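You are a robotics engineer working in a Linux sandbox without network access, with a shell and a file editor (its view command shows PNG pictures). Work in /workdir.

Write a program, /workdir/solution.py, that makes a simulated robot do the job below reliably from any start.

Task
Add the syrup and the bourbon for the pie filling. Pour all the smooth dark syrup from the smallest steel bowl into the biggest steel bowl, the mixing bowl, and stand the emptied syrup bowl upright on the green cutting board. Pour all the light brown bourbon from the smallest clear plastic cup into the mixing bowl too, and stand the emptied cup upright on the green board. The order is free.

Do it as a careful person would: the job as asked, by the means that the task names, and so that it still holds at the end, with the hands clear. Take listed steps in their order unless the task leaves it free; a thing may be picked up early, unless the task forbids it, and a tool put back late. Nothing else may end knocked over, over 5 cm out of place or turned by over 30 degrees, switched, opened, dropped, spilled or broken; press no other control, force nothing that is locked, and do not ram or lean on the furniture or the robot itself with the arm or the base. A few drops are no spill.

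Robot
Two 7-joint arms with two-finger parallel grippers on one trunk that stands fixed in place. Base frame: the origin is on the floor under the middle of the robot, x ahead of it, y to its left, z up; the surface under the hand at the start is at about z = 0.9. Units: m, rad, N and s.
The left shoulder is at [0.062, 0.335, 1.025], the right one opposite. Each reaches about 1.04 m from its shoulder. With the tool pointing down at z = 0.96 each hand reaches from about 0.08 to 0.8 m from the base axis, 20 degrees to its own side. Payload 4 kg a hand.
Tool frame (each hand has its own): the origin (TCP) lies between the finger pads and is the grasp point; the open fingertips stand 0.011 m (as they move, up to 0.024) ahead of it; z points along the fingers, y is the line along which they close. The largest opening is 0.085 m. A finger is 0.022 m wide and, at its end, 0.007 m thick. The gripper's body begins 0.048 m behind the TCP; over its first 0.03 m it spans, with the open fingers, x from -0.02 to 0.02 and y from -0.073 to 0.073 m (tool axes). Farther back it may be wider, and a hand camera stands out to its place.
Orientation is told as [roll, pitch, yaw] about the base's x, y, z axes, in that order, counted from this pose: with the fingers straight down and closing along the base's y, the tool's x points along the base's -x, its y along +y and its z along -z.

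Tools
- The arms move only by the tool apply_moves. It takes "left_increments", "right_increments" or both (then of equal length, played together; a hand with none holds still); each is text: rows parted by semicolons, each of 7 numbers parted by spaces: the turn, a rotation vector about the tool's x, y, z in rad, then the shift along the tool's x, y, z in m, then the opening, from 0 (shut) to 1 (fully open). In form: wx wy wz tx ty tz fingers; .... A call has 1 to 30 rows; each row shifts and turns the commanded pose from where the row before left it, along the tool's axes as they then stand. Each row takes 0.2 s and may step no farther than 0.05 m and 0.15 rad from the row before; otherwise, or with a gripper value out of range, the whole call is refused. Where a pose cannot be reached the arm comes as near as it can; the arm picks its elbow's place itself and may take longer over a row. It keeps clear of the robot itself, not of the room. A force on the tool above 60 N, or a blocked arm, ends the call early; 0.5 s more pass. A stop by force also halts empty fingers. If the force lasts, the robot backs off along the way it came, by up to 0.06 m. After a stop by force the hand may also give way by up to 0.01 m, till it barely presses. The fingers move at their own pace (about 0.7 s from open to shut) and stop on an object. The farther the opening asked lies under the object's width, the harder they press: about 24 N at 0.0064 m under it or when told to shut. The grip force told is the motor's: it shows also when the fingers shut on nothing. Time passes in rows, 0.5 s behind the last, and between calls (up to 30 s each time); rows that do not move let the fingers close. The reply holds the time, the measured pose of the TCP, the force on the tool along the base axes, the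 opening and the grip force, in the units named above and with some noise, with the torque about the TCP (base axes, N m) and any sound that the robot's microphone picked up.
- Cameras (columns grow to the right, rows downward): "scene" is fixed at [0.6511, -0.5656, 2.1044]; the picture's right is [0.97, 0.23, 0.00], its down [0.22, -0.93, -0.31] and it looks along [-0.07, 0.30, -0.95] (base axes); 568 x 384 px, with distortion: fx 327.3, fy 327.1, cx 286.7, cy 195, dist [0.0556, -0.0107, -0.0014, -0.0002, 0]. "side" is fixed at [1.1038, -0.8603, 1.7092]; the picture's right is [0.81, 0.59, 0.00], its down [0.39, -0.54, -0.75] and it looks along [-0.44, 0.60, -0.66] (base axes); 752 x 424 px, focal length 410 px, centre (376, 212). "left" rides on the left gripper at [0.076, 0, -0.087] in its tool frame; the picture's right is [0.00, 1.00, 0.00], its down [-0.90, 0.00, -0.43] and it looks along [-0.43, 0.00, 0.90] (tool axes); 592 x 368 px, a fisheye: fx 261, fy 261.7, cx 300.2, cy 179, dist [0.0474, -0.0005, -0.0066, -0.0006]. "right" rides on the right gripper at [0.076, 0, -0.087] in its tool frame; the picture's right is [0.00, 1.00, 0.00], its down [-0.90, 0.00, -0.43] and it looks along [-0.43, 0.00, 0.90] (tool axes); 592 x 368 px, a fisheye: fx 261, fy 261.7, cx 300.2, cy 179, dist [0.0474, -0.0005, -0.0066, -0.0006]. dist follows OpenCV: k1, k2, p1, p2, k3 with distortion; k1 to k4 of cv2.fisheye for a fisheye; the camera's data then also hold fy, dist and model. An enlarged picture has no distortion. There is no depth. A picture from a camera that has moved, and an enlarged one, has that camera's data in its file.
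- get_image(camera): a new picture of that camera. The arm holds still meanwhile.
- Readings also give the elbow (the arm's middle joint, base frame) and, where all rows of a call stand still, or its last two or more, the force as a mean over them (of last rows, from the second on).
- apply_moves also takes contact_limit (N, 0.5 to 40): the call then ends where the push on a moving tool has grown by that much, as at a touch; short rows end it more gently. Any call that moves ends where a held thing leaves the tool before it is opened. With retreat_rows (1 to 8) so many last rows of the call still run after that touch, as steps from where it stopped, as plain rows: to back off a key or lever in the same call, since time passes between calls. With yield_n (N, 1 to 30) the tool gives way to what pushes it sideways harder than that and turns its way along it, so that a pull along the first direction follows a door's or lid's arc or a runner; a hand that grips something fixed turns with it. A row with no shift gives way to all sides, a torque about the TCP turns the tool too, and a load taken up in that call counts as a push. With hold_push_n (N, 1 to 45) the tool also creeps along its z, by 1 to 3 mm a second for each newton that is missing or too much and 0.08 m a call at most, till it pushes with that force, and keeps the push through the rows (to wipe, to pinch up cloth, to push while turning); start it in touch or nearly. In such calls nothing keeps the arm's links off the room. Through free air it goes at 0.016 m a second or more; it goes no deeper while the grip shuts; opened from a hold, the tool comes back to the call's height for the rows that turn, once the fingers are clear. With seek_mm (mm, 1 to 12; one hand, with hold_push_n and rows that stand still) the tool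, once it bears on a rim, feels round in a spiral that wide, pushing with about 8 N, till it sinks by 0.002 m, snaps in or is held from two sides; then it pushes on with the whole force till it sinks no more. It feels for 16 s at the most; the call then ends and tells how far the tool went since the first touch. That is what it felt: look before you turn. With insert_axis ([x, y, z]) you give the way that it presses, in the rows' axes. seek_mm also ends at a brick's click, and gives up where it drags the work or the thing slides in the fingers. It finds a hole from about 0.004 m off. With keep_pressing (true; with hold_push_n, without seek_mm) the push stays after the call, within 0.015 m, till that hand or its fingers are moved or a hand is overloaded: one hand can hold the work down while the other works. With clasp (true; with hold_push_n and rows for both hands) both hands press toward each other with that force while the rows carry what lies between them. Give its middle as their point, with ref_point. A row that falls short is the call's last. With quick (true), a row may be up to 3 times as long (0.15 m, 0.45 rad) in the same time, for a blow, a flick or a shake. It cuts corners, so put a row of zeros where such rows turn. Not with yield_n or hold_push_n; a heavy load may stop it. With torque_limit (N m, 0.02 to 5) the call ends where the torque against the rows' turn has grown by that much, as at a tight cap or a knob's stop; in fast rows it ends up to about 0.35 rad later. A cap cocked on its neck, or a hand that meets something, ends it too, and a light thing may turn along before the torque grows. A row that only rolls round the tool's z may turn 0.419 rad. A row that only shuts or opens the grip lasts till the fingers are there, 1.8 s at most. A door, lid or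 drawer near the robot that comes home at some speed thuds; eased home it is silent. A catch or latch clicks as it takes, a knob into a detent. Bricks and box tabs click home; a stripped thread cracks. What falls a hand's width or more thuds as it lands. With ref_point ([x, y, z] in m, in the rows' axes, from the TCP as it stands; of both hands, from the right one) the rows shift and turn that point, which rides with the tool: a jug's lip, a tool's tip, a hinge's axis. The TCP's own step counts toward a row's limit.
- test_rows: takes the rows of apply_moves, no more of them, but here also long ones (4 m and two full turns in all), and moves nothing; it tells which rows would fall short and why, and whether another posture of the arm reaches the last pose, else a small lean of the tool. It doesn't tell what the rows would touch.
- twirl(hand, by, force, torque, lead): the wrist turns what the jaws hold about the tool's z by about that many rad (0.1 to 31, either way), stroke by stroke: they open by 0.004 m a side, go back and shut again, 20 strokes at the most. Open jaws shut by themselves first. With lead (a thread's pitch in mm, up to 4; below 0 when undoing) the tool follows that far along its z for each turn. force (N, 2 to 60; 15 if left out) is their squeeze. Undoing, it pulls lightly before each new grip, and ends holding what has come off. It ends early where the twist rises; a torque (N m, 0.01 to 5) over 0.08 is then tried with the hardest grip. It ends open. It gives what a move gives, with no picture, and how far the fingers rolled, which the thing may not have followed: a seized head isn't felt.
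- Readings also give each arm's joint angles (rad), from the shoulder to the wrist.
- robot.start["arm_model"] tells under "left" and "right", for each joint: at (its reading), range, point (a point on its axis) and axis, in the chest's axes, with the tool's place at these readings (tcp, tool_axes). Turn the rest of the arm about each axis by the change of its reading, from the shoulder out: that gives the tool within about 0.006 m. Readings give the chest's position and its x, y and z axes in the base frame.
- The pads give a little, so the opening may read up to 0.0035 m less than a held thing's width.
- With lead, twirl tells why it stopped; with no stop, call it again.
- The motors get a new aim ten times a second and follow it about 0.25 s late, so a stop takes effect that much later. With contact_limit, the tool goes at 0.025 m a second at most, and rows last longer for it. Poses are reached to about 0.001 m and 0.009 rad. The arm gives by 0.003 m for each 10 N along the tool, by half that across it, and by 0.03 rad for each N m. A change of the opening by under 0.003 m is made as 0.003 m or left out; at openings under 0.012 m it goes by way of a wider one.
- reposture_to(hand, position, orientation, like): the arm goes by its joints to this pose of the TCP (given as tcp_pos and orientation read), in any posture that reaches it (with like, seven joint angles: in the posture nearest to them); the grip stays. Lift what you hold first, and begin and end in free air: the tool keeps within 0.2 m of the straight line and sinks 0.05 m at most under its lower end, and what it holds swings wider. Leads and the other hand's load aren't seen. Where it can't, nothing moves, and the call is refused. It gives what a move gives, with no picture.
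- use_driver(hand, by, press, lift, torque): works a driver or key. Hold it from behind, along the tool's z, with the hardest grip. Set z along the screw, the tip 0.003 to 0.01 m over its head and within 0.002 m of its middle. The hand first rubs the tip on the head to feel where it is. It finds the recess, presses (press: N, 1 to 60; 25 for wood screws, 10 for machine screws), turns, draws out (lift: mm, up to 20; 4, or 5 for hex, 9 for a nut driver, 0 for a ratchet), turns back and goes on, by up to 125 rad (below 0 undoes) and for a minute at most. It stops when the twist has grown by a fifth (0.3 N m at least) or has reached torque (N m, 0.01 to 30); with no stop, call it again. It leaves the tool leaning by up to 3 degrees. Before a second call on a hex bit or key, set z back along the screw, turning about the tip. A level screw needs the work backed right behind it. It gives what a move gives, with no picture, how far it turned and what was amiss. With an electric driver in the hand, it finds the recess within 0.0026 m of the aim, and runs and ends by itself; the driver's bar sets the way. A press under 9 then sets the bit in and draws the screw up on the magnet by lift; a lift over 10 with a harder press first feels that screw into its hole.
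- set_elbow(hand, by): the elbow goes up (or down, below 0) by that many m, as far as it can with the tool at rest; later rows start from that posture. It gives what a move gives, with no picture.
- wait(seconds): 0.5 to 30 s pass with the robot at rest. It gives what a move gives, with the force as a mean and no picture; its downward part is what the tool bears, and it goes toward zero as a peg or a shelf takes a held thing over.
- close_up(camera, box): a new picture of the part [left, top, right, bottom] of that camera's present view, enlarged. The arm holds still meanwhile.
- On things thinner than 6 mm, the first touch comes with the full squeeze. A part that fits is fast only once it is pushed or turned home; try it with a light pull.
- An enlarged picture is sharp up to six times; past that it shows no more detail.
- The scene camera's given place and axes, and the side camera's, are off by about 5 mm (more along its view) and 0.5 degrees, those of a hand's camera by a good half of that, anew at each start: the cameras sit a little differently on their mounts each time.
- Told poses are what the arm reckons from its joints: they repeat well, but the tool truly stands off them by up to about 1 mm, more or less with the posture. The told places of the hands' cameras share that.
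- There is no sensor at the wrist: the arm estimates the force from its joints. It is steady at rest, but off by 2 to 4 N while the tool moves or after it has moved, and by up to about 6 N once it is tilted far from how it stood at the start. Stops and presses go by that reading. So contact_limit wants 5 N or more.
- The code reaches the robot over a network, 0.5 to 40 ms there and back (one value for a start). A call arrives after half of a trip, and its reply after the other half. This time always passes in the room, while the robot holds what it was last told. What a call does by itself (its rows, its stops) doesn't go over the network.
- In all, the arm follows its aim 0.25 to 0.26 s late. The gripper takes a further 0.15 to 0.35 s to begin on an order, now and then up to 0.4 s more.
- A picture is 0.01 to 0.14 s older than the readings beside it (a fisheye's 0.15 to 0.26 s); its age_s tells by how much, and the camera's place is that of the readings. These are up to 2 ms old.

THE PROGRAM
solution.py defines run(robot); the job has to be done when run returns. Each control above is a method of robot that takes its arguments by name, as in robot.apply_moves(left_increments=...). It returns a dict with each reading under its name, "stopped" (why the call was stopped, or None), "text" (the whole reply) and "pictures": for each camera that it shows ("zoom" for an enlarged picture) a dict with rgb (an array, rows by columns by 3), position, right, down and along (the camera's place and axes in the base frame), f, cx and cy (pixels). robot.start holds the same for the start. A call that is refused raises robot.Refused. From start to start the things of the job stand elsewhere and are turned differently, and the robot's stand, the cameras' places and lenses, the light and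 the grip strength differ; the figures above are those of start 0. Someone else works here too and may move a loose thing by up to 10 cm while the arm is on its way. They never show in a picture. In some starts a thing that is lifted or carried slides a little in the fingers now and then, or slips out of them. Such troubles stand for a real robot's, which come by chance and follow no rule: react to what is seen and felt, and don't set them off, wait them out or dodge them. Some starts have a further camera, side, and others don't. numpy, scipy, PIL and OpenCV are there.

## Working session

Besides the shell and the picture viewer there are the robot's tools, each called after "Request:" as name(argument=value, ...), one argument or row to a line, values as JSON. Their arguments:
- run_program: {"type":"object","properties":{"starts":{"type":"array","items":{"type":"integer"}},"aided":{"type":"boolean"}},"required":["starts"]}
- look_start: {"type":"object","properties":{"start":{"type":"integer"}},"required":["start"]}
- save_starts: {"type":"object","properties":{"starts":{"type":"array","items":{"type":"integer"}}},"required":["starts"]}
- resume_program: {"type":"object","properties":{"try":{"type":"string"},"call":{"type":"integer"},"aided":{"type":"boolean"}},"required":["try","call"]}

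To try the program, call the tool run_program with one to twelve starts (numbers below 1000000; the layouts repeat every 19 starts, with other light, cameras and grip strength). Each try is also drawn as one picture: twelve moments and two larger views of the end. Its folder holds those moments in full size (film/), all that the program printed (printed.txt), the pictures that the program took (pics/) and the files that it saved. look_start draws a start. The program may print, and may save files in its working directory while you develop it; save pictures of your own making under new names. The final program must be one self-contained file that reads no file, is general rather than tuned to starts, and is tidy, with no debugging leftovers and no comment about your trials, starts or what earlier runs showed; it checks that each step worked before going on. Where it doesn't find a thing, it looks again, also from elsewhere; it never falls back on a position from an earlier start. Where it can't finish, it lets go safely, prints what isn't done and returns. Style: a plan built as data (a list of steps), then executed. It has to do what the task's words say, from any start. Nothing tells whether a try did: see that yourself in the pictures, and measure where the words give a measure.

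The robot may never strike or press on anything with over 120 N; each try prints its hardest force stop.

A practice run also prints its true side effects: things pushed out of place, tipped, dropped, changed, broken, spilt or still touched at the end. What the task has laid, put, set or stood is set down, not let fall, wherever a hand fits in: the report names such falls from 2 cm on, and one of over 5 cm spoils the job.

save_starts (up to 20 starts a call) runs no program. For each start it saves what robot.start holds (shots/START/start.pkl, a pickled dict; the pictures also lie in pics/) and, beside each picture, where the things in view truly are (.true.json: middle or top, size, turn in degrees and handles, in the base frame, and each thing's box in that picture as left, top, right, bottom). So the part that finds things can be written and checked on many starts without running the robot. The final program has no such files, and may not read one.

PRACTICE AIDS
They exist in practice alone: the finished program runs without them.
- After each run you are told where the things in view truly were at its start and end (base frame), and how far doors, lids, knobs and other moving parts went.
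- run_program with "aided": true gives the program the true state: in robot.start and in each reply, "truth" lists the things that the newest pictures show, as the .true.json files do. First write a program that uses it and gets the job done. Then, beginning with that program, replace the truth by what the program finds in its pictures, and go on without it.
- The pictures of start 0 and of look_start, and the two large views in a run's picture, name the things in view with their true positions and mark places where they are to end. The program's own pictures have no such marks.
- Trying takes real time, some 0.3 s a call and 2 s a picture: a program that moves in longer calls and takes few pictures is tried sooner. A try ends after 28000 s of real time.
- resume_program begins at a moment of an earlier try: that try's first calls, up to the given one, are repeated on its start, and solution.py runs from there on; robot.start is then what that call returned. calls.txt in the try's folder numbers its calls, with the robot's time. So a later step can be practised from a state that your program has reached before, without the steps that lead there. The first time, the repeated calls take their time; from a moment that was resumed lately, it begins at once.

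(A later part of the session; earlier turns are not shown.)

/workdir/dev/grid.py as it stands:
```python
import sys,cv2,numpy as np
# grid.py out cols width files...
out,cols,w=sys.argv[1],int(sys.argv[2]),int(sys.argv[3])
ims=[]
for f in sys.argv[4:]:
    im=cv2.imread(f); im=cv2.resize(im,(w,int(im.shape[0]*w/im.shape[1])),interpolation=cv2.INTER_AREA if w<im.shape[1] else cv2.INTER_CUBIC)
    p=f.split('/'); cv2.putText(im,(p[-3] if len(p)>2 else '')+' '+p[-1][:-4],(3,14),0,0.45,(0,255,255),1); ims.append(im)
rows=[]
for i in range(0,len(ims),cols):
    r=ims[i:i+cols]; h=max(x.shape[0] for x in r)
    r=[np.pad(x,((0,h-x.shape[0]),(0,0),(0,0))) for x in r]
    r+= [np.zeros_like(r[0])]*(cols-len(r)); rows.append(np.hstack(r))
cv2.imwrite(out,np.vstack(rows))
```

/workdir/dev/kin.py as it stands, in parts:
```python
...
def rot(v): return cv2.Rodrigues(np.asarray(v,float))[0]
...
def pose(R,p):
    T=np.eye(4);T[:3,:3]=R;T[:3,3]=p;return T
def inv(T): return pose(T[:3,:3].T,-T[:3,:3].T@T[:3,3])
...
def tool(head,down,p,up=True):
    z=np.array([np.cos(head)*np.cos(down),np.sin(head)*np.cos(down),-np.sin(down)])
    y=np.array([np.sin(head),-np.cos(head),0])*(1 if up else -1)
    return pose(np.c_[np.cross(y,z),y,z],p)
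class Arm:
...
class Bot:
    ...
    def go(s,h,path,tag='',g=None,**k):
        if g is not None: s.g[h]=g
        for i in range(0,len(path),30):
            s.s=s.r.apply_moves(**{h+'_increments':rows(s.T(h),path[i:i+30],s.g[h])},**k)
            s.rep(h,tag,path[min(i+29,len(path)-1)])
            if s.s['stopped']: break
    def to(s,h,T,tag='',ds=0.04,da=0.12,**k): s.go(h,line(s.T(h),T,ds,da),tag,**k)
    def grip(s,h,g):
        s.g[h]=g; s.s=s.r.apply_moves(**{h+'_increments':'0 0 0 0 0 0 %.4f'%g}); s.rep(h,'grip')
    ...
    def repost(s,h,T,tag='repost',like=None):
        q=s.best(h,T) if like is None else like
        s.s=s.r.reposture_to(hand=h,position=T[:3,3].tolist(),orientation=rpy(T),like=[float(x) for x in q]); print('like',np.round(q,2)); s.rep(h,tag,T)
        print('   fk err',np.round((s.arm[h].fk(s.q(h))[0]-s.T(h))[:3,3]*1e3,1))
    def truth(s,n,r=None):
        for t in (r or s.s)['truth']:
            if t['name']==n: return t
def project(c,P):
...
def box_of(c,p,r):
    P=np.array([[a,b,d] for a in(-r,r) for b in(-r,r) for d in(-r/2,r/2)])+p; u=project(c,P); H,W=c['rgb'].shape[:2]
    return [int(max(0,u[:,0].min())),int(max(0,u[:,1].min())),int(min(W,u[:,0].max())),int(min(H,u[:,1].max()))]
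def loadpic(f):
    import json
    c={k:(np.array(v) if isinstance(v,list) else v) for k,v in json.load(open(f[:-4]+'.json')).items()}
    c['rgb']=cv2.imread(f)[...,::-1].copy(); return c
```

View /workdir/dev/v.png

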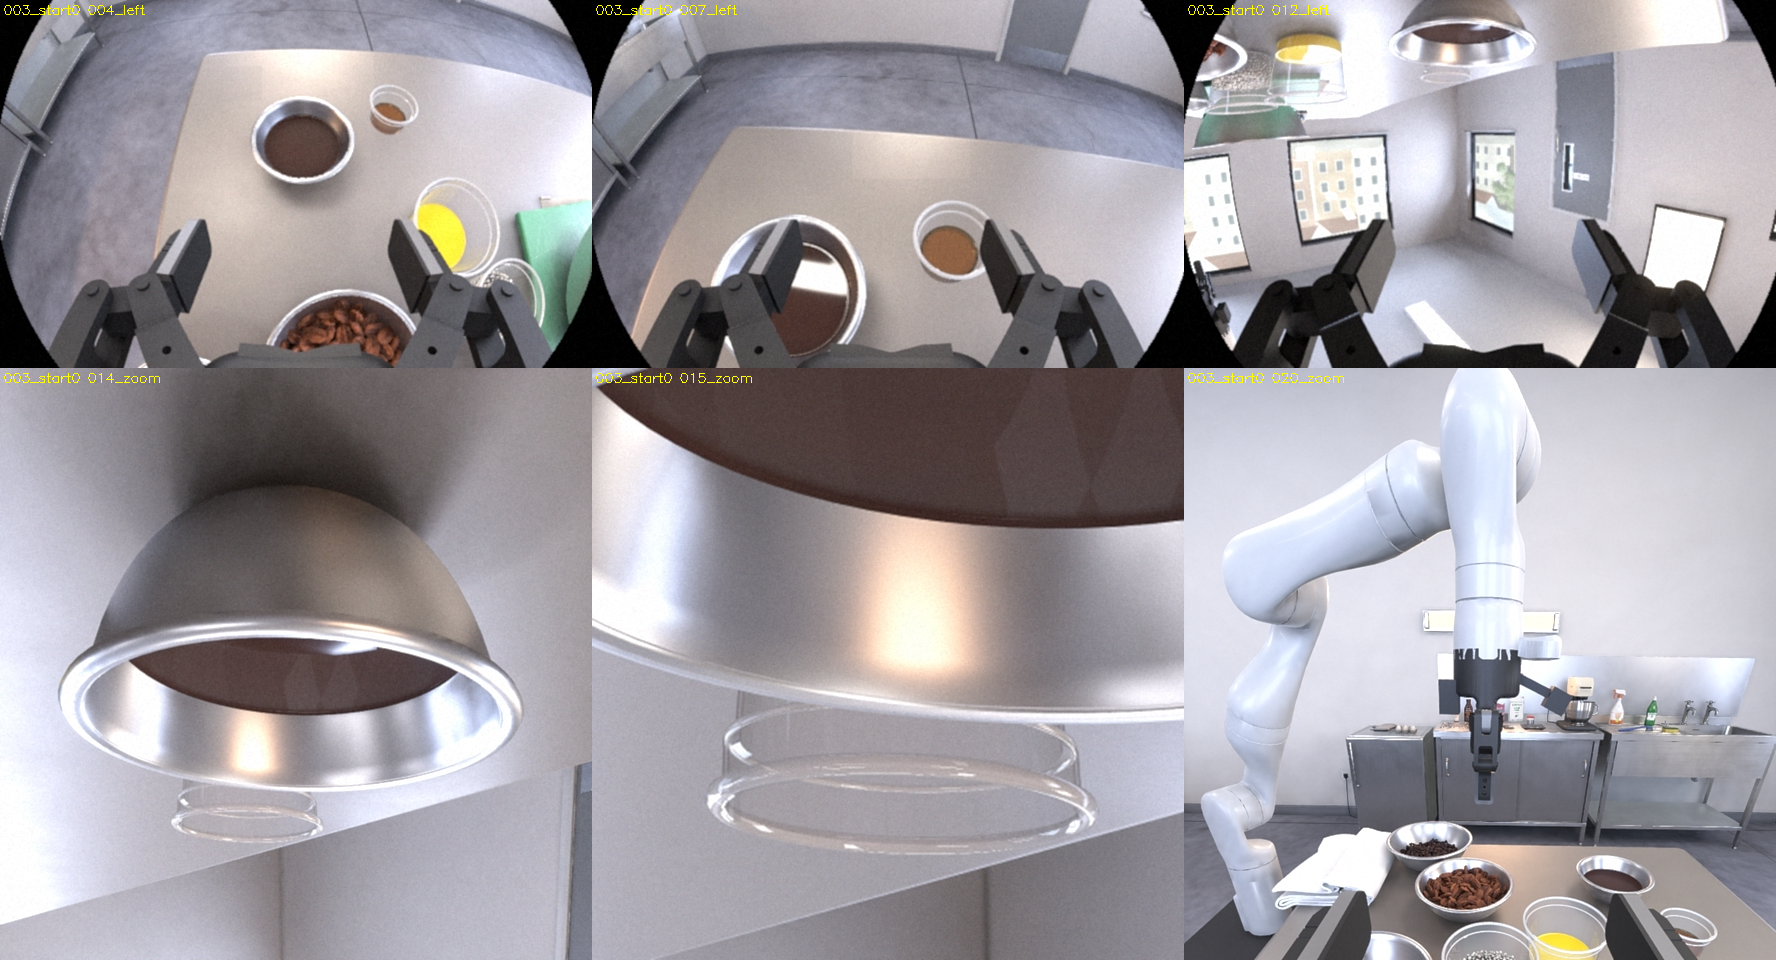

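```bash
cd /workdir; cat > dev/prof.py <<'E'
from kin import *
c=loadpic('../runs/003_start0/pics/014_zoom.png'); print(c['position'],c['f'],c['rgb'].shape)
im=cv2.resize(c['rgb'][...,::-1],None,fx=1.5,fy=1.5)
a=np.linspace(0,2*np.pi,120)
def circ(im,c,p,r,col,s=1.5):
    u=project(c,np.c_[p[0]+r*np.cos(a),p[1]+r*np.sin(a),0*a+p[2]])*s
    for x in u: cv2.circle(im,(int(x[0]),int(x[1])),1,col,-1)
for r,z,col in [(0.0625,0.9465,(0,0,255)),(0.056,0.946,(0,255,0)),(0.052,0.930,(255,0,0)),(0.044,0.915,(0,255,255)),(0.03,0.9,(255,0,255))]:
    circ(im,c,[0.793,0.238,z],r,col)
d=loadpic('../runs/003_start0/pics/020_zoom.png')
im2=cv2.resize(d['rgb'][...,::-1],None,fx=1.5,fy=1.5)
for x in np.arange(-0.1,0.101,0.02):
    for z in np.arange(-0.02,0.33,0.02):
        u=project(d,[0.55+x,0.12,1.15+z])*1.5
        cv2.circle(im2,(int(u[0]),int(u[1])),2 if abs(x)>1e-3 and abs(z*10-round(z*10))>1e-3 else 3,(0,0,255) if abs(x)>1e-3 and abs(z*10-round(z*10))>1e-3 else (0,200,0),-1)
cv2.imwrite('v.png',np.hstack([im,im2[:,250:700]]))
E
cd dev; python3 prof.py
```

```text
[0.6575 0.4405 1.0216] 727.9 (592, 592, 3)
```

View /workdir/dev/v.png

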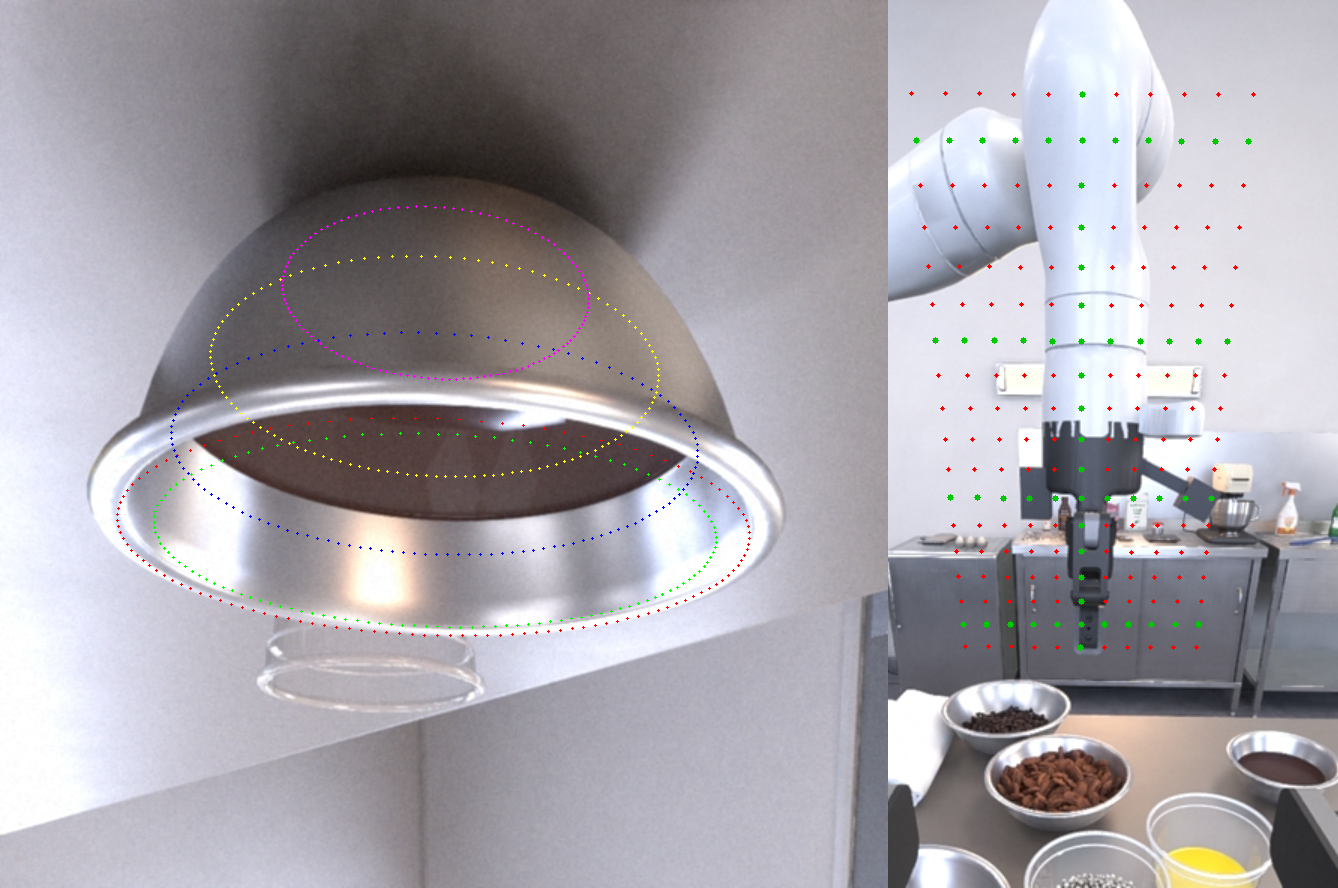

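```bash
cd /workdir; cat > dev/prof.py <<'E'
from kin import *
a=np.linspace(0,2*np.pi,60)
def circ(im,c,p,r,col,s):
    u=(project(c,np.c_[p[0]+r*np.cos(a),p[1]+r*np.sin(a),0*a+p[2]])+0.0)*s
    for x in u: cv2.circle(im,(int(x[0]),int(x[1])),1,col,-1)
    return u
o=[]
for f in ['003_start0/pics/012_left','003_start0/pics/004_left','003_start0/pics/005_zoom','003_start0/pics/007_left','002_start0/pics/001_zoom','002_start0/pics/002_zoom']:
    c=loadpic('../runs/'+f+'.png'); print(f,{k:v for k,v in c.items() if k!='rgb'})
    u=project(c,np.c_[0.793+0.0625*np.cos(a),0.238+0.0625*np.sin(a),0*a+0.9465]); s=380/np.ptp(u[:,0])
    im=cv2.resize(c['rgb'][...,::-1],None,fx=s,fy=s,interpolation=cv2.INTER_CUBIC)
    u=circ(im,c,[0.793,0.238,0.9465],0.0625,(0,0,255),s); circ(im,c,[0.855,0.101,0.9445],0.0345,(0,0,255),s)
    m=u.mean(0); o.append(cv2.getRectSubPix(im,(520,440),(float(m[0]),float(m[1]))))
cv2.imwrite('v.png',np.vstack([np.hstack(o[:3]),np.hstack(o[3:])]))
E
cd dev; python3 prof.py; cat ../runs/003_start0/pics/014_zoom.json
```

```text
003_start0/pics/012_left {'position': array([0.6576, 0.4405, 1.0216]), 'right': array([7.815e-01, 6.238e-01, 6.000e-04]), 'down': array([-0.1124,  0.1399,  0.9837]), 'along': array([ 0.6136, -0.7689,  0.1794]), 'f': 261.0, 'cx': 300.2, 'cy': 179.0, 'fy': 261.7, 'dist': array([ 0.0474, -0.0005, -0.0066, -0.0006]), 'model': 'fisheye', 'age_s': 0.263}
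003_start0/pics/004_left {'position': array([0.6042, 0.2396, 1.2325]), 'right': array([-5.0e-04, -1.0e+00, -4.1e-03]), 'down': array([-0.9106,  0.0022, -0.4132]), 'along': array([ 0.4132,  0.0035, -0.9106]), 'f': 261.0, 'cx': 300.2, 'cy': 179.0, 'fy': 261.7, 'dist': array([ 0.0474, -0.0005, -0.0066, -0.0006]), 'model': 'fisheye', 'age_s': 0.251}
003_start0/pics/005_zoom {'position': array([0.6042, 0.2396, 1.2325]), 'right': array([-5.0e-04, -1.0e+00, -4.1e-03]), 'down': array([-0.9106,  0.0022, -0.4132]), 'along': array([ 0.4132,  0.0035, -0.9106]), 'f': 1226.9, 'cx': 286.4, 'cy': 452.6, 'age_s': 0.237}
003_start0/pics/007_left {'position': array([0.7559, 0.1457, 1.1455]), 'right': array([ 0.1019, -0.9948,  0.005 ]), 'down': array([-0.7686, -0.0819, -0.6345]), 'along': array([ 0.6316,  0.0608, -0.7729]), 'f': 261.0, 'cx': 300.2, 'cy': 179.0, 'fy': 261.7, 'dist': array([ 0.0474, -0.0005, -0.0066, -0.0006]), 'model': 'fisheye', 'age_s': 0.252}
002_start0/pics/001_zoom {'position': array([ 1.1038, -0.8603,  1.7092]), 'right': array([0.8092, 0.5875, 0.    ]), 'down': array([ 0.3904, -0.5378, -0.7472]), 'along': array([-0.439 ,  0.6047, -0.6646]), 'f': 2047.9, 'cx': -267.5, 'cy': 359.2, 'age_s': 0.03}
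002_start0/pics/002_zoom {'position': array([ 0.6511, -0.5656,  2.1044]), 'right': array([0.9736, 0.2281, 0.    ]), 'down': array([ 0.2169, -0.9259, -0.3091]), 'along': array([-0.0705,  0.301 , -0.951 ]), 'f': 1579.5, 'cx': -114.8, 'cy': 550.2, 'age_s': 0.041}
{"position": [0.6575, 0.4405, 1.0216], "right": [0.7816, 0.6238, 0.0006], "down": [-0.1124, 0.14, 0.9837], "along": [0.6136, -0.7689, 0.1795], "f": 727.9, "cx": 360.4, "cy": 750.5, "age_s": 0.259}
```

View /workdir/dev/v.png

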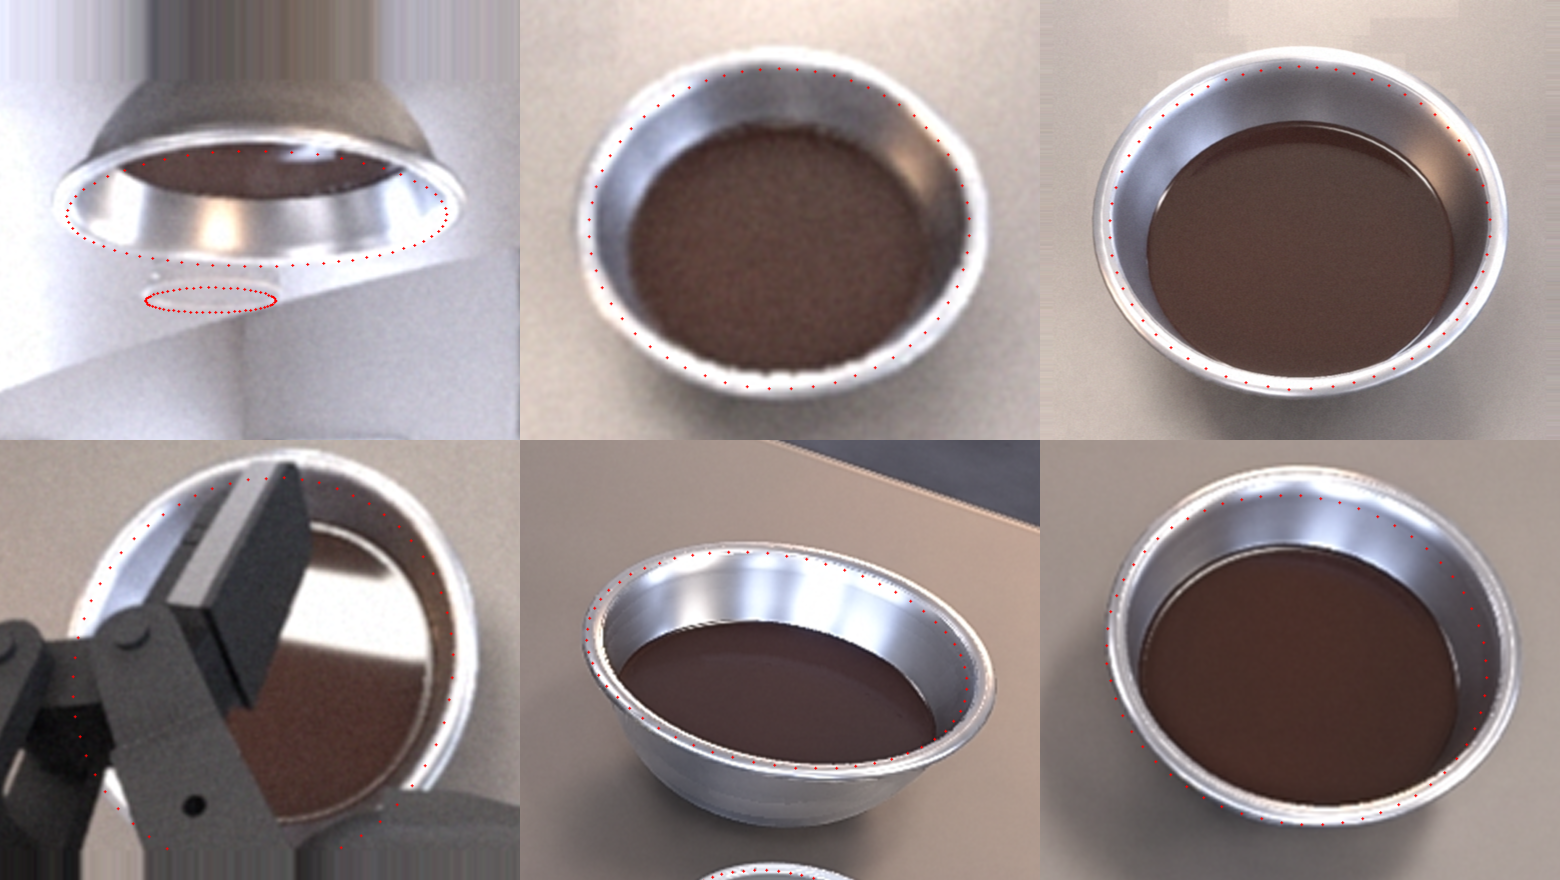

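```bash
cd /workdir; cat >> dev/kin.py <<'E'
def Rz(a): return rot([0,0,a])
def pinch(beta,w=np.radians(21),D=0.013,r=0.0615):
    d=np.array([np.sin(w),0,-np.cos(w)]);t=np.array([0,1.,0])
    z=np.cos(beta)*d+np.sin(beta)*t; x=(np.cos(beta)*t-np.sin(beta)*d)*(1 if beta>=0 else -1)
    return pose(np.c_[x,np.cross(z,x),z],np.array([-r,0,0])+z*(D/np.cos(beta)-0.024))
def shift(T,v): return pose(T[:3,:3],T[:3,3]+v)
def tilted(lip,psi,alpha,phi,r):
    R=Rz(psi)@rot([0,phi,0]); return pose(R@Rz(-alpha),lip-R@[r,0,0])
E
cat > dev/ana1.py <<'E'
from kin import *
import pickle
st=pickle.load(open('../shots/0/start.pkl','rb')); A=Arm(st,'left'); S=A.pt[1]
def score(T):
    W=T[:3,3]-0.31*T[:3,2]; v=W-S; d=np.linalg.norm(v)
    if d>0.733: return d,9
    a,b=0.4208,0.3143; u=v/d; k=(a*a-b*b+d*d)/(2*d); hh=np.sqrt(a*a-k*k)
    up=np.array([0,0,1.])-u[2]*u; up/=np.linalg.norm(up); sd=np.cross(u,up)
    return d,min(np.arccos(np.dot((W-(S+k*u+hh*(np.cos(s)*up+np.sin(s)*sd)))/b,T[:3,2])) for s in np.radians([-40,-20,0,20,40]))
for M in ([0.525,-0.248],[0.575,-0.298]):
  print(M)
  for beta in (-45,-30,0.01,30,45):
    G=pinch(np.radians(beta))
    for alpha in (-60,-30,0,30,60):
        best=[]
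        for psi in range(-180,180,10):
            p=np.radians(psi); dd=[];jj=[];low=9
            for phi in range(0,106,15):
                lip=np.r_[np.array(M)-0.02*np.array([np.cos(p),np.sin(p)]),np.interp(phi,[0,60,105],[1.095,1.06,1.04])]
                T=tilted(lip,p,np.radians(alpha),np.radians(phi),0.065)@G
                d,j=score(T);dd.append(d);jj.append(j);low=min(low,(T[:3,3]-0.31*T[:3,2])[2],T[2,3])
            best.append((max(max(dd)/0.73,max(jj)/2.04),psi,max(dd),max(jj),low))
        b=min(best); print('beta',beta,'alpha',alpha,np.round(b,2))
E
cd dev; python3 ana1.py
```

```text
[0.525, -0.248]
beta -45 alpha -60 [   4.41 -180.      1.03    9.      1.1 ]
beta -45 alpha -30 [   4.41 -180.      1.09    9.      1.1 ]
beta -45 alpha 0 [ 0.87 30.    0.64  0.98  1.1 ]
beta -45 alpha 30 [ 0.78 30.    0.57  1.07  1.06]
beta -45 alpha 60 [ 0.79 50.    0.58  1.52  0.93]
beta -30 alpha -60 [   4.41 -180.      0.98    9.      1.1 ]
beta -30 alpha -30 [   4.41 -180.      1.05    9.      1.1 ]
beta -30 alpha 0 [ 0.99 30.    0.72  1.5   1.1 ]
beta -30 alpha 30 [ 0.88 30.    0.64  1.26  1.09]
beta -30 alpha 60 [ 0.85 40.    0.62  1.32  0.98]
beta 0.01 alpha -60 [   0.98 -140.      0.71    1.56    1.11]
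beta 0.01 alpha -30 [   4.41 -180.      0.93    9.      1.11]
beta 0.01 alpha 0 [   4.41 -180.      1.      9.      1.11]
beta 0.01 alpha 30 [   4.41 -180.      1.04    9.      1.11]
beta 0.01 alpha 60 [ 0.99 30.    0.72  1.74  1.11]
beta 30 alpha -60 [   0.85 -140.      0.62    1.35    0.98]
beta 30 alpha -30 [   0.87 -140.      0.63    1.1     1.09]
beta 30 alpha 0 [   0.97 -140.      0.71    1.31    1.1 ]
beta 30 alpha 30 [   4.41 -180.      0.99    9.      1.1 ]
beta 30 alpha 60 [   4.41 -180.      1.05    9.      1.1 ]
beta 45 alpha -60 [   0.79 -150.      0.58    1.5     0.93]
beta 45 alpha -30 [   0.77 -140.      0.56    1.      1.06]
beta 45 alpha 0 [   0.86 -140.      0.63    0.79    1.1 ]
beta 45 alpha 30 [   4.41 -180.      0.95    9.      1.1 ]
beta 45 alpha 60 [   4.41 -180.      1.04    9.      1.1 ]
[0.575, -0.298]
beta -45 alpha -60 [   4.41 -180.      1.1     9.      1.1 ]
beta -45 alpha -30 [   4.41 -180.      1.16    9.      1.1 ]
beta -45 alpha 0 [ 0.95 40.    0.7   0.95  1.1 ]
beta -45 alpha 30 [ 0.86 40.    0.63  0.94  1.06]
beta -45 alpha 60 [ 0.88 50.    0.64  1.41  0.93]
beta -30 alpha -60 [   4.41 -180.      1.05    9.      1.1 ]
beta -30 alpha -30 [   4.41 -180.      1.12    9.      1.1 ]
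beta -30 alpha 0 [   4.41 -180.      1.14    9.      1.1 ]
beta -30 alpha 30 [ 0.96 40.    0.7   1.09  1.09]
beta -30 alpha 60 [ 0.93 40.    0.68  1.3   0.98]
beta 0.01 alpha -60 [   4.41 -180.      0.92    9.      1.11]
beta 0.01 alpha -30 [   4.41 -180.      1.      9.      1.11]
beta 0.01 alpha 0 [   4.41 -180.      1.07    9.      1.11]
beta 0.01 alpha 30 [   4.41 -180.      1.1     9.      1.11]
beta 0.01 alpha 60 [   4.41 -180.      1.11    9.      1.11]
beta 30 alpha -60 [   0.93 -140.      0.68    1.33    0.98]
beta 30 alpha -30 [   0.95 -140.      0.69    1.12    1.09]
beta 30 alpha 0 [   4.41 -180.      0.95    9.      1.1 ]
beta 30 alpha 30 [   4.41 -180.      1.05    9.      1.1 ]
beta 30 alpha 60 [   4.41 -180.      1.12    9.      1.1 ]
beta 45 alpha -60 [   0.88 -150.      0.64    1.41    0.93]
beta 45 alpha -30 [   0.85 -140.      0.62    0.96    1.06]
beta 45 alpha 0 [   0.94 -140.      0.69    0.89    1.1 ]
beta 45 alpha 30 [   4.41 -180.      1.01    9.      1.1 ]
beta 45 alpha 60 [   4.41 -180.      1.11    9.      1.1 ]
```

```bash
cd /workdir; cat > solution.py <<'E'
import sys; sys.path.insert(0,'/workdir/dev')
from kin import *
D=np.radians
def run(robot):
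    b=Bot(robot); h='left'; side=robot.start['pictures']['side']
    S=np.array(b.truth('syrup bowl')['centre']); M=np.array(b.truth('mixing bowl')['centre'])
    b.to('right',tool(0,D(90),[0.25,-0.62,1.2],up=False),'park')
    G=pinch(D(-40)); V=pose(Rz(D(60)),[S[0],S[1],0.949]); T=V@G
    def show(tag,pic=True):
        F=b.T(h)@inv(G)
        if pic:
            robot.close_up(camera='side',box=box_of(side,F[:3,3]-[0,0,0.03],0.13)); r=robot.get_image(camera=h)
        else: r=b.s
        t=b.truth('syrup bowl',r); print('  ',tag,'expected',np.round(F[:3,3]-0.0245*F[:3,2],4),round(np.degrees(np.arccos(F[2,2])),1),'true',t)
    pre=T@pose(np.eye(3),[0,0,-0.10])
    b.repost(h,shift(pre,[0,0,0.05])); b.to(h,pre,'pre',g=0.35); show('pre')
    b.to(h,T,'down',ds=0.015); show('down')
    b.grip(h,0); b.s=robot.wait(seconds=0.5); show('shut')
    b.to(h,shift(T,[0,0,0.02]),'lift',ds=0.005); show('lifted')
    b.to(h,shift(T,[-0.02,-0.01,0.15]),'lift',ds=0.015); show('lifted',False)
    psi=D(35); al=D(25)
    def P(phi):
        lip=np.r_[M[:2]-0.02*np.array([np.cos(psi),np.sin(psi)]),np.interp(phi,[0,60,105],[1.10,1.06,1.04])]
        return tilted(lip,psi,al,D(phi),0.065)@G
    b.to(h,P(0),'carry',ds=0.02,da=0.05); show('over')
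    last=0
    for phi in (20,35,50,70,90,105):
        b.go(h,[P(x) for x in np.linspace(last,phi,11)[1:]],'tilt%d'%phi); last=phi; show('tilt')
    for k in range(3):
        b.s=robot.wait(seconds=3); show('wait')
    b.go(h,[P(x) for x in np.linspace(105,0,26)[1:]],'back'); show('back')
    V=pose(Rz(D(-3)),[M[0]-0.175,M[1]-0.16,0.963])
    b.to(h,shift(V@G,[0,0,0.13]),'carry',ds=0.025,da=0.06)
    b.to(h,shift(V@G,[0,0,0.015]),'down',ds=0.02); show('above')
    b.to(h,shift(V@G,[0,0,-0.004]),'down',ds=0.003,contact_limit=6); show('set')
    b.grip(h,0.35); b.to(h,b.T(h)@pose(np.eye(3),[0,0,-0.1]),'away',ds=0.02); show('end')
    robot.close_up(camera='scene',box=[170,140,350,300])
E
```

```text
(no output)
```

Request:
run_program(
  starts=[0],
  aided=true,
)

```text
start 0: the program ran to its end; ended at 67 s after 61 calls; force stops 0; side effects: none; picture: runs/004_start0/film.png
truly, at the start (base frame, m): syrup bowl middle [0.793, 0.238, 0.924], turned -93.0 degrees; mixing bowl middle [0.525, -0.248, 0.969], turned 90.0 degrees; green cutting board top [0.467, -0.414, 0.914], turned 90.0 degrees; portion cup middle [0.855, 0.101, 0.923], turned 119.0 degrees; egg bowl middle [0.408, -0.03, 0.929], turned 90.0 degrees; egg yolk middle [0.396, -0.05, 0.909]; egg yolk middle [0.397, -0.009, 0.909]; egg yolk middle [0.432, -0.03, 0.909]; pecan bowl middle [0.52, 0.195, 0.926], turned 90.0 degrees; side towel middle [0.275, 0.301, 0.919], its own corners [[0.189, 0.183, 0.932], [0.227, 0.198, 0.925], [0.308, 0.196, 0.932], [0.302, 0.191, 0.927]], 15% lying open; sugar cup middle [0.56, 0.002, 0.938], turned 90.0 degrees; chocolate chip bowl middle [0.438, 0.354, 0.929], turned 90.0 degrees
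truly, at the end (base frame, m): syrup bowl middle [0.352, -0.41, 0.939], turned -155.0 degrees; mixing bowl middle [0.525, -0.248, 0.969], turned 90.0 degrees; green cutting board top [0.467, -0.414, 0.914], turned 90.0 degrees; portion cup middle [0.855, 0.101, 0.923], turned 119.0 degrees; cutting board middle [0.467, -0.414, 0.908], turned 92.0 degrees; balloon whisk middle [0.479, -0.533, 0.942], turned -2.0 degrees; non-slip mat middle [0.514, -0.385, 0.901], turned 91.0 degrees; egg yolk middle [0.396, -0.05, 0.909]; egg bowl middle [0.408, -0.03, 0.929], turned 90.0 degrees; egg yolk middle [0.432, -0.03, 0.909]; egg yolk middle [0.397, -0.009, 0.909]; rubber spatula middle [0.472, -0.649, 0.92], turned 2.0 degrees
'yaw': 34.0, 'tilt': 102, 'foot_top_z': [1.043, 1.176]}
   wait expected [ 0.5023 -0.2632  1.1086] 105.0 true {'name': 'syrup bowl', 'centre': [0.507, -0.263, 1.11], 'size': [0.125, 0.125, 0.049], 'yaw': 34.0, 'tilt': 102, 'foot_top_z': [1.043, 1.176]}
   wait expected [ 0.5023 -0.2631  1.1086] 105.0 true {'name': 'syrup bowl', 'centre': [0.507, -0.263, 1.11], 'size': [0.125, 0.125, 0.049], 'yaw': 34.0, 'tilt': 102, 'foot_top_z': [1.043, 1.176]}
   wait expected [ 0.5023 -0.2632  1.1086] 105.0 true {'name': 'syrup bowl', 'centre': [0.507, -0.263, 1.11], 'size': [0.125, 0.125, 0.049], 'yaw': 34.0, 'tilt': 102, 'foot_top_z': [1.043, 1.176]}
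back t 58.5 err mm [-0.5 -0.1  1.1] mrad [ 0.  4. -5.] q [ 0.96  0.5  -0.26  1.31  0.4   0.61  0.14] F [1.0, 4.1, -0.8] M [-0.43, 0.46, -0.42] w 0.0057 21.9  []
   back expected [ 0.4547 -0.2971  1.0763] 0.3 true {'name': 'syrup bowl', 'centre': [0.455, -0.3, 1.079], 'size': [0.125, 0.125, 0.049], 'yaw': -144.0, 'tilt': 3, 'foot_top_z': [1.05, 1.107]}
carry t 60.4 err mm [ 0.1 -0.5 -1. ] mrad [-2. -5.  3.] q [ 1.12  0.63 -0.33  1.13  0.44  0.66  0.2 ] F [2.0, 4.2, -2.4] M [-0.66, 0.61, -0.25] w 0.0057 21.7  []
down t 62.1 err mm [-0.4  0.8 -0.1] mrad [0. 2. 2.] q [ 1.18  0.7  -0.2   1.35  0.51  0.36  0.06] F [2.1, 2.8, -1.5] M [-0.42, 0.44, -0.23] w 0.0057 22.2  []
   above expected [ 0.3496 -0.4071  0.9532] 0.1 true {'name': 'syrup bowl', 'centre': [0.349, -0.41, 0.956], 'size': [0.125, 0.125, 0.049], 'yaw': -156.0, 'tilt': 3, 'foot_top_z': [0.927, 0.985]}
down t 64.4 err mm [-0.4  0.1  3.6] mrad [-0.  1.  2.] q [ 1.19  0.72 -0.18  1.37  0.52  0.32  0.04] F [0.3, 2.0, 1.4] M [-0.21, 0.46, -0.22] w 0.0057 21.9 stopped in row 7 (left hand): the force on the tool changed by as much as was asked; the commanded pose now lies on the row's line, as far along as the tool got []
   set expected [ 0.3496 -0.4078  0.938 ] 0.0 true {'name': 'syrup bowl', 'centre': [0.349, -0.411, 0.941], 'size': [0.125, 0.125, 0.049], 'yaw': -156.0, 'tilt': 4, 'foot_top_z': [0.911, 0.97]}
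grip t 65.7  q [ 1.19  0.72 -0.18  1.37  0.52  0.32  0.05] F [1.1, 1.9, -2.2] M [-0.51, 0.38, -0.19] w 0.0299 0.0  []
away t 67.2 err mm [ 0.3  0.5 -0.1] mrad [0. 0. 0.] q [ 1.14  0.5  -0.24  1.53  0.48  0.38  0.07] F [0.2, 2.9, -2.1] M [-0.47, 0.24, -0.29] w 0.0299 0.0  []
   end expected [ 0.3269 -0.3412  1.009 ] 0.0 true {'name': 'syrup bowl', 'centre': [0.352, -0.41, 0.939], 'size': [0.125, 0.125, 0.049], 'yaw': -155.0, 'tilt': 0, 'foot_top_z': [0.914, 0.963]}
```

```bash
cd /workdir; R=$(ls -d runs/* | tail -1); echo $R; cut -c1-250 $R/printed.txt | sed "s/'name': 'syrup bowl', //; s/'size': \[[^]]*\], //"; ls $R/pics/*.png | xargs -n1 basename | tr '\n' ' '
```

```text
runs/004_start0
park t 3.5 err mm [19.7 90.4 11.9] mrad [ 3. -2.  0.] q [ 1.25 -0.61  0.98  1.38  0.56  2.05  3.06] F [0.0, -0.5, 0.1] M [0.17, -0.03, 0.02] w 0.0853 0.0  [('right hand out of reach, approached as far as the arm can', 'row 11 (row 11: joint 6, 7 at i
like [0.28 0.34 0.03 1.64 0.22 0.4  0.23]
repost t 10.9 err mm [-0.4 -0.1  0.1] mrad [-1.  0.  2.] q [0.29 0.34 0.04 1.64 0.22 0.4  0.23] F [-1.7, 2.0, -0.9] M [-0.14, -0.1, -0.09] w 0.0853 0.0  []
   fk err [ 0.8  0.6 -0.2]
pre t 12.3 err mm [ 0.4 -0.3  0.2] mrad [ 1.  1. -7.] q [0.31 0.39 0.07 1.74 0.25 0.26 0.2 ] F [-1.9, 3.0, -1.5] M [-0.13, 0.02, -0.21] w 0.0296 0.0  []
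   pre expected [0.7244 0.2458 0.9962] 0.1 true {'centre': [0.793, 0.238, 0.924], 'yaw': -93.0, 'tilt': 0, 'foot_top_z': [0.9, 0.949]}
down t 14.2 err mm [ 0.6  1.2 -0.5] mrad [ 1. -1.  3.] q [0.29 0.63 0.08 1.6  0.25 0.16 0.18] F [-2.2, 1.1, -1.8] M [-0.08, -0.27, 0.04] w 0.0296 0.0  []
   down expected [0.7935 0.2393 0.924 ] 0.1 true {'centre': [0.793, 0.238, 0.924], 'yaw': -93.0, 'tilt': 0, 'foot_top_z': [0.9, 0.949]}
grip t 15.5  q [0.29 0.62 0.08 1.6  0.25 0.16 0.18] F [-2.4, 2.1, -2.5] M [-0.14, -0.11, -0.13] w 0.0057 23.3  []
   shut expected [0.7926 0.2389 0.9236] 0.2 true {'centre': [0.794, 0.236, 0.925], 'yaw': -95.0, 'tilt': 2, 'foot_top_z': [0.899, 0.952]}
lift t 18.0 err mm [ 0.3 -0.   0.5] mrad [ 4. -1.  3.] q [0.29 0.6  0.07 1.57 0.25 0.21 0.19] F [-1.6, 3.5, -5.4] M [-0.48, -0.12, -0.23] w 0.0057 22.8  []
   lifted expected [0.7932 0.2382 0.9452] 0.2 true {'centre': [0.795, 0.236, 0.947], 'yaw': -95.0, 'tilt': 2, 'foot_top_z': [0.92, 0.974]}
lift t 20.4 err mm [-0.6  0.5 -0. ] mrad [ 5. -0.  3.] q [0.27 0.43 0.   1.4  0.21 0.55 0.25] F [-0.4, 2.0, -4.5] M [-0.17, 0.2, -0.01] w 0.0057 22.8  []
   lifted expected [0.7723 0.2287 1.0747] 0.3 true {'centre': [0.774, 0.226, 1.077], 'yaw': -95.0, 'tilt': 2, 'foot_top_z': [1.049, 1.104]}
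carry t 26.9 err mm [-1.6  1.7  2.8] mrad [-5.  3. -3.] q [ 0.96  0.49 -0.27  1.32  0.4   0.6   0.14] F [0.7, 3.0, -4.5] M [-0.49, 0.34, -0.15] w 0.0057 23.0  []
   over expected [ 0.4537 -0.2954  1.078 ] 0.3 true {'centre': [0.453, -0.299, 1.08], 'yaw': -145.0, 'tilt': 2, 'foot_top_z': [1.053, 1.106]}
tilt20 t 29.5 err mm [ 0.2 -0.  -0. ] mrad [-3. -2. -2.] q [ 0.62  0.52 -0.57  1.31  0.07  0.56  0.34] F [1.2, 3.1, -4.5] M [-0.6, 0.49, -0.05] w 0.0057 23.6  []
   tilt expected [ 0.452  -0.2996  1.0859] 20.0 true {'centre': [0.452, -0.302, 1.089], 'yaw': -145.0, 'tilt': 18, 'foot_top_z': [1.046, 1.132]}
tilt35 t 32.2 err mm [-0.2  0.5  0.1] mrad [-1. -4.  2.] q [ 0.38  0.59 -0.81  1.32 -0.14  0.54  0.47] F [3.6, 2.4, -3.2] M [-0.32, 0.65, -0.42] w 0.0057 22.8  []
   tilt expected [ 0.4535 -0.2976  1.0941] 34.8 true {'centre': [0.454, -0.3, 1.097], 'yaw': -145.0, 'tilt': 33, 'foot_top_z': [1.042, 1.152]}
tilt50 t 34.7 err mm [ 0.5 -0.2 -0.1] mrad [ 1. -2. -1.] q [ 0.18  0.73 -1.02  1.32 -0.3   0.55  0.57] F [4.7, 3.9, -3.3] M [-0.71, 0.56, -0.62] w 0.0057 22.7  []
   tilt expected [ 0.4597 -0.2944  1.1007] 49.9 true {'centre': [0.461, -0.296, 1.104], 'yaw': -145.0, 'tilt': 48, 'foot_top_z': [1.041, 1.167]}
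tilt70 t 37.2 err mm [-0.3  0.   0.4] mrad [ 1.  8. -3.] q [ 0.01  0.95 -1.24  1.33 -0.45  0.54  0.66] F [5.3, 2.0, -1.1] M [-0.38, 0.48, -0.71] w 0.0057 22.7  []
   tilt expected [ 0.4706 -0.2854  1.1085] 70.3 true {'centre': [0.474, -0.286, 1.111], 'yaw': -144.0, 'tilt': 68, 'foot_top_z': [1.044, 1.179]}
tilt90 t 39.8 err mm [ 0.4 -0.  -0.3] mrad [-2. -6.  6.] q [-0.08  1.22 -1.41  1.36 -0.56  0.52  0.76] F [5.5, 3.7, -0.9] M [-0.33, 0.17, -0.65] w 0.0057 22.4  []
   tilt expected [ 0.4895 -0.2737  1.1114] 89.8 true {'centre': [0.493, -0.274, 1.113], 'yaw': -149.0, 'tilt': 87, 'foot_top_z': [1.049, 1.177]}
tilt105 t 42.3 err mm [-0.5  0.3 -0.7] mrad [3. 4. 0.] q [-0.1   1.42 -1.5   1.36 -0.64  0.54  0.81] F [5.4, 5.0, -0.2] M [-0.16, 0.03, -0.55] w 0.0057 22.8  []
   tilt expected [ 0.5023 -0.263   1.1084] 105.1 true {'centre': [0.507, -0.263, 1.11], 'yaw': 34.0, 'tilt': 102, 'foot_top_z': [1.043, 1.176]}
   wait expected [ 0.5023 -0.2632  1.1086] 105.0 true {'centre': [0.507, -0.263, 1.11], 'yaw': 34.0, 'tilt': 102, 'foot_top_z': [1.043, 1.176]}
   wait expected [ 0.5023 -0.2631  1.1086] 105.0 true {'centre': [0.507, -0.263, 1.11], 'yaw': 34.0, 'tilt': 102, 'foot_top_z': [1.043, 1.176]}
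   wait expected [ 0.5023 -0.2632  1.1086] 105.0 true {'centre': [0.507, -0.263, 1.11], 'yaw': 34.0, 'tilt': 102, 'foot_top_z': [1.043, 1.176]}
back t 58.5 err mm [-0.5 -0.1  1.1] mrad [ 0.  4. -5.] q [ 0.96  0.5  -0.26  1.31  0.4   0.61  0.14] F [1.0, 4.1, -0.8] M [-0.43, 0.46, -0.42] w 0.0057 21.9  []
   back expected [ 0.4547 -0.2971  1.0763] 0.3 true {'centre': [0.455, -0.3, 1.079], 'yaw': -144.0, 'tilt': 3, 'foot_top_z': [1.05, 1.107]}
carry t 60.4 err mm [ 0.1 -0.5 -1. ] mrad [-2. -5.  3.] q [ 1.12  0.63 -0.33  1.13  0.44  0.66  0.2 ] F [2.0, 4.2, -2.4] M [-0.66, 0.61, -0.25] w 0.0057 21.7  []
down t 62.1 err mm [-0.4  0.8 -0.1] mrad [0. 2. 2.] q [ 1.18  0.7  -0.2   1.35  0.51  0.36  0.06] F [2.1, 2.8, -1.5] M [-0.42, 0.44, -0.23] w 0.0057 22.2  []
   above expected [ 0.3496 -0.4071  0.9532] 0.1 true {'centre': [0.349, -0.41, 0.956], 'yaw': -156.0, 'tilt': 3, 'foot_top_z': [0.927, 0.985]}
down t 64.4 err mm [-0.4  0.1  3.6] mrad [-0.  1.  2.] q [ 1.19  0.72 -0.18  1.37  0.52  0.32  0.04] F [0.3, 2.0, 1.4] M [-0.21, 0.46, -0.22] w 0.0057 21.9 stopped in row 7 (left hand): the force on the tool changed by as much as was asked; the comma
   set expected [ 0.3496 -0.4078  0.938 ] 0.0 true {'centre': [0.349, -0.411, 0.941], 'yaw': -156.0, 'tilt': 4, 'foot_top_z': [0.911, 0.97]}
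grip t 65.7  q [ 1.19  0.72 -0.18  1.37  0.52  0.32  0.05] F [1.1, 1.9, -2.2] M [-0.51, 0.38, -0.19] w 0.0299 0.0  []
away t 67.2 err mm [ 0.3  0.5 -0.1] mrad [0. 0. 0.] q [ 1.14  0.5  -0.24  1.53  0.48  0.38  0.07] F [0.2, 2.9, -2.1] M [-0.47, 0.24, -0.29] w 0.0299 0.0  []
   end expected [ 0.3269 -0.3412  1.009 ] 0.0 true {'centre': [0.352, -0.41, 0.939], 'yaw': -155.0, 'tilt': 0, 'foot_top_z': [0.914, 0.963]}
000_left.png 000_right.png 000_scene.png 000_side.png 005_zoom.png 006_left.png 008_zoom.png 009_left.png 013_zoom.png 014_left.png 016_zoom.png 017_left.png 021_zoom.png 022_left.png 024_zoom.png 025_left.png 028_zoom.png 029_left.png 031_zoom.png 032_left.png 035_zoom.png 036_left.png 038_zoom.png 039_left.png 042_zoom.png 043_left.png 045_zoom.png 046_left.png 049_zoom.png 050_left.png 052_zoom.png 053_left.png 056_zoom.png 057_left.png 060_zoom.png 061_left.png 064_zoom.png 065_left.png 068_zoom.png 069_left.png 070_zoom.png 
```

```bash
cd /workdir; P=runs/004_start0/pics; python3 dev/grid.py dev/v.png 4 450 $P/{008,013,024,028,031,035,038,042}_zoom.png $P/{006,022,025,029,032,036,039,043,046,053,057,065}_left.png
```

```text
(no output)
```

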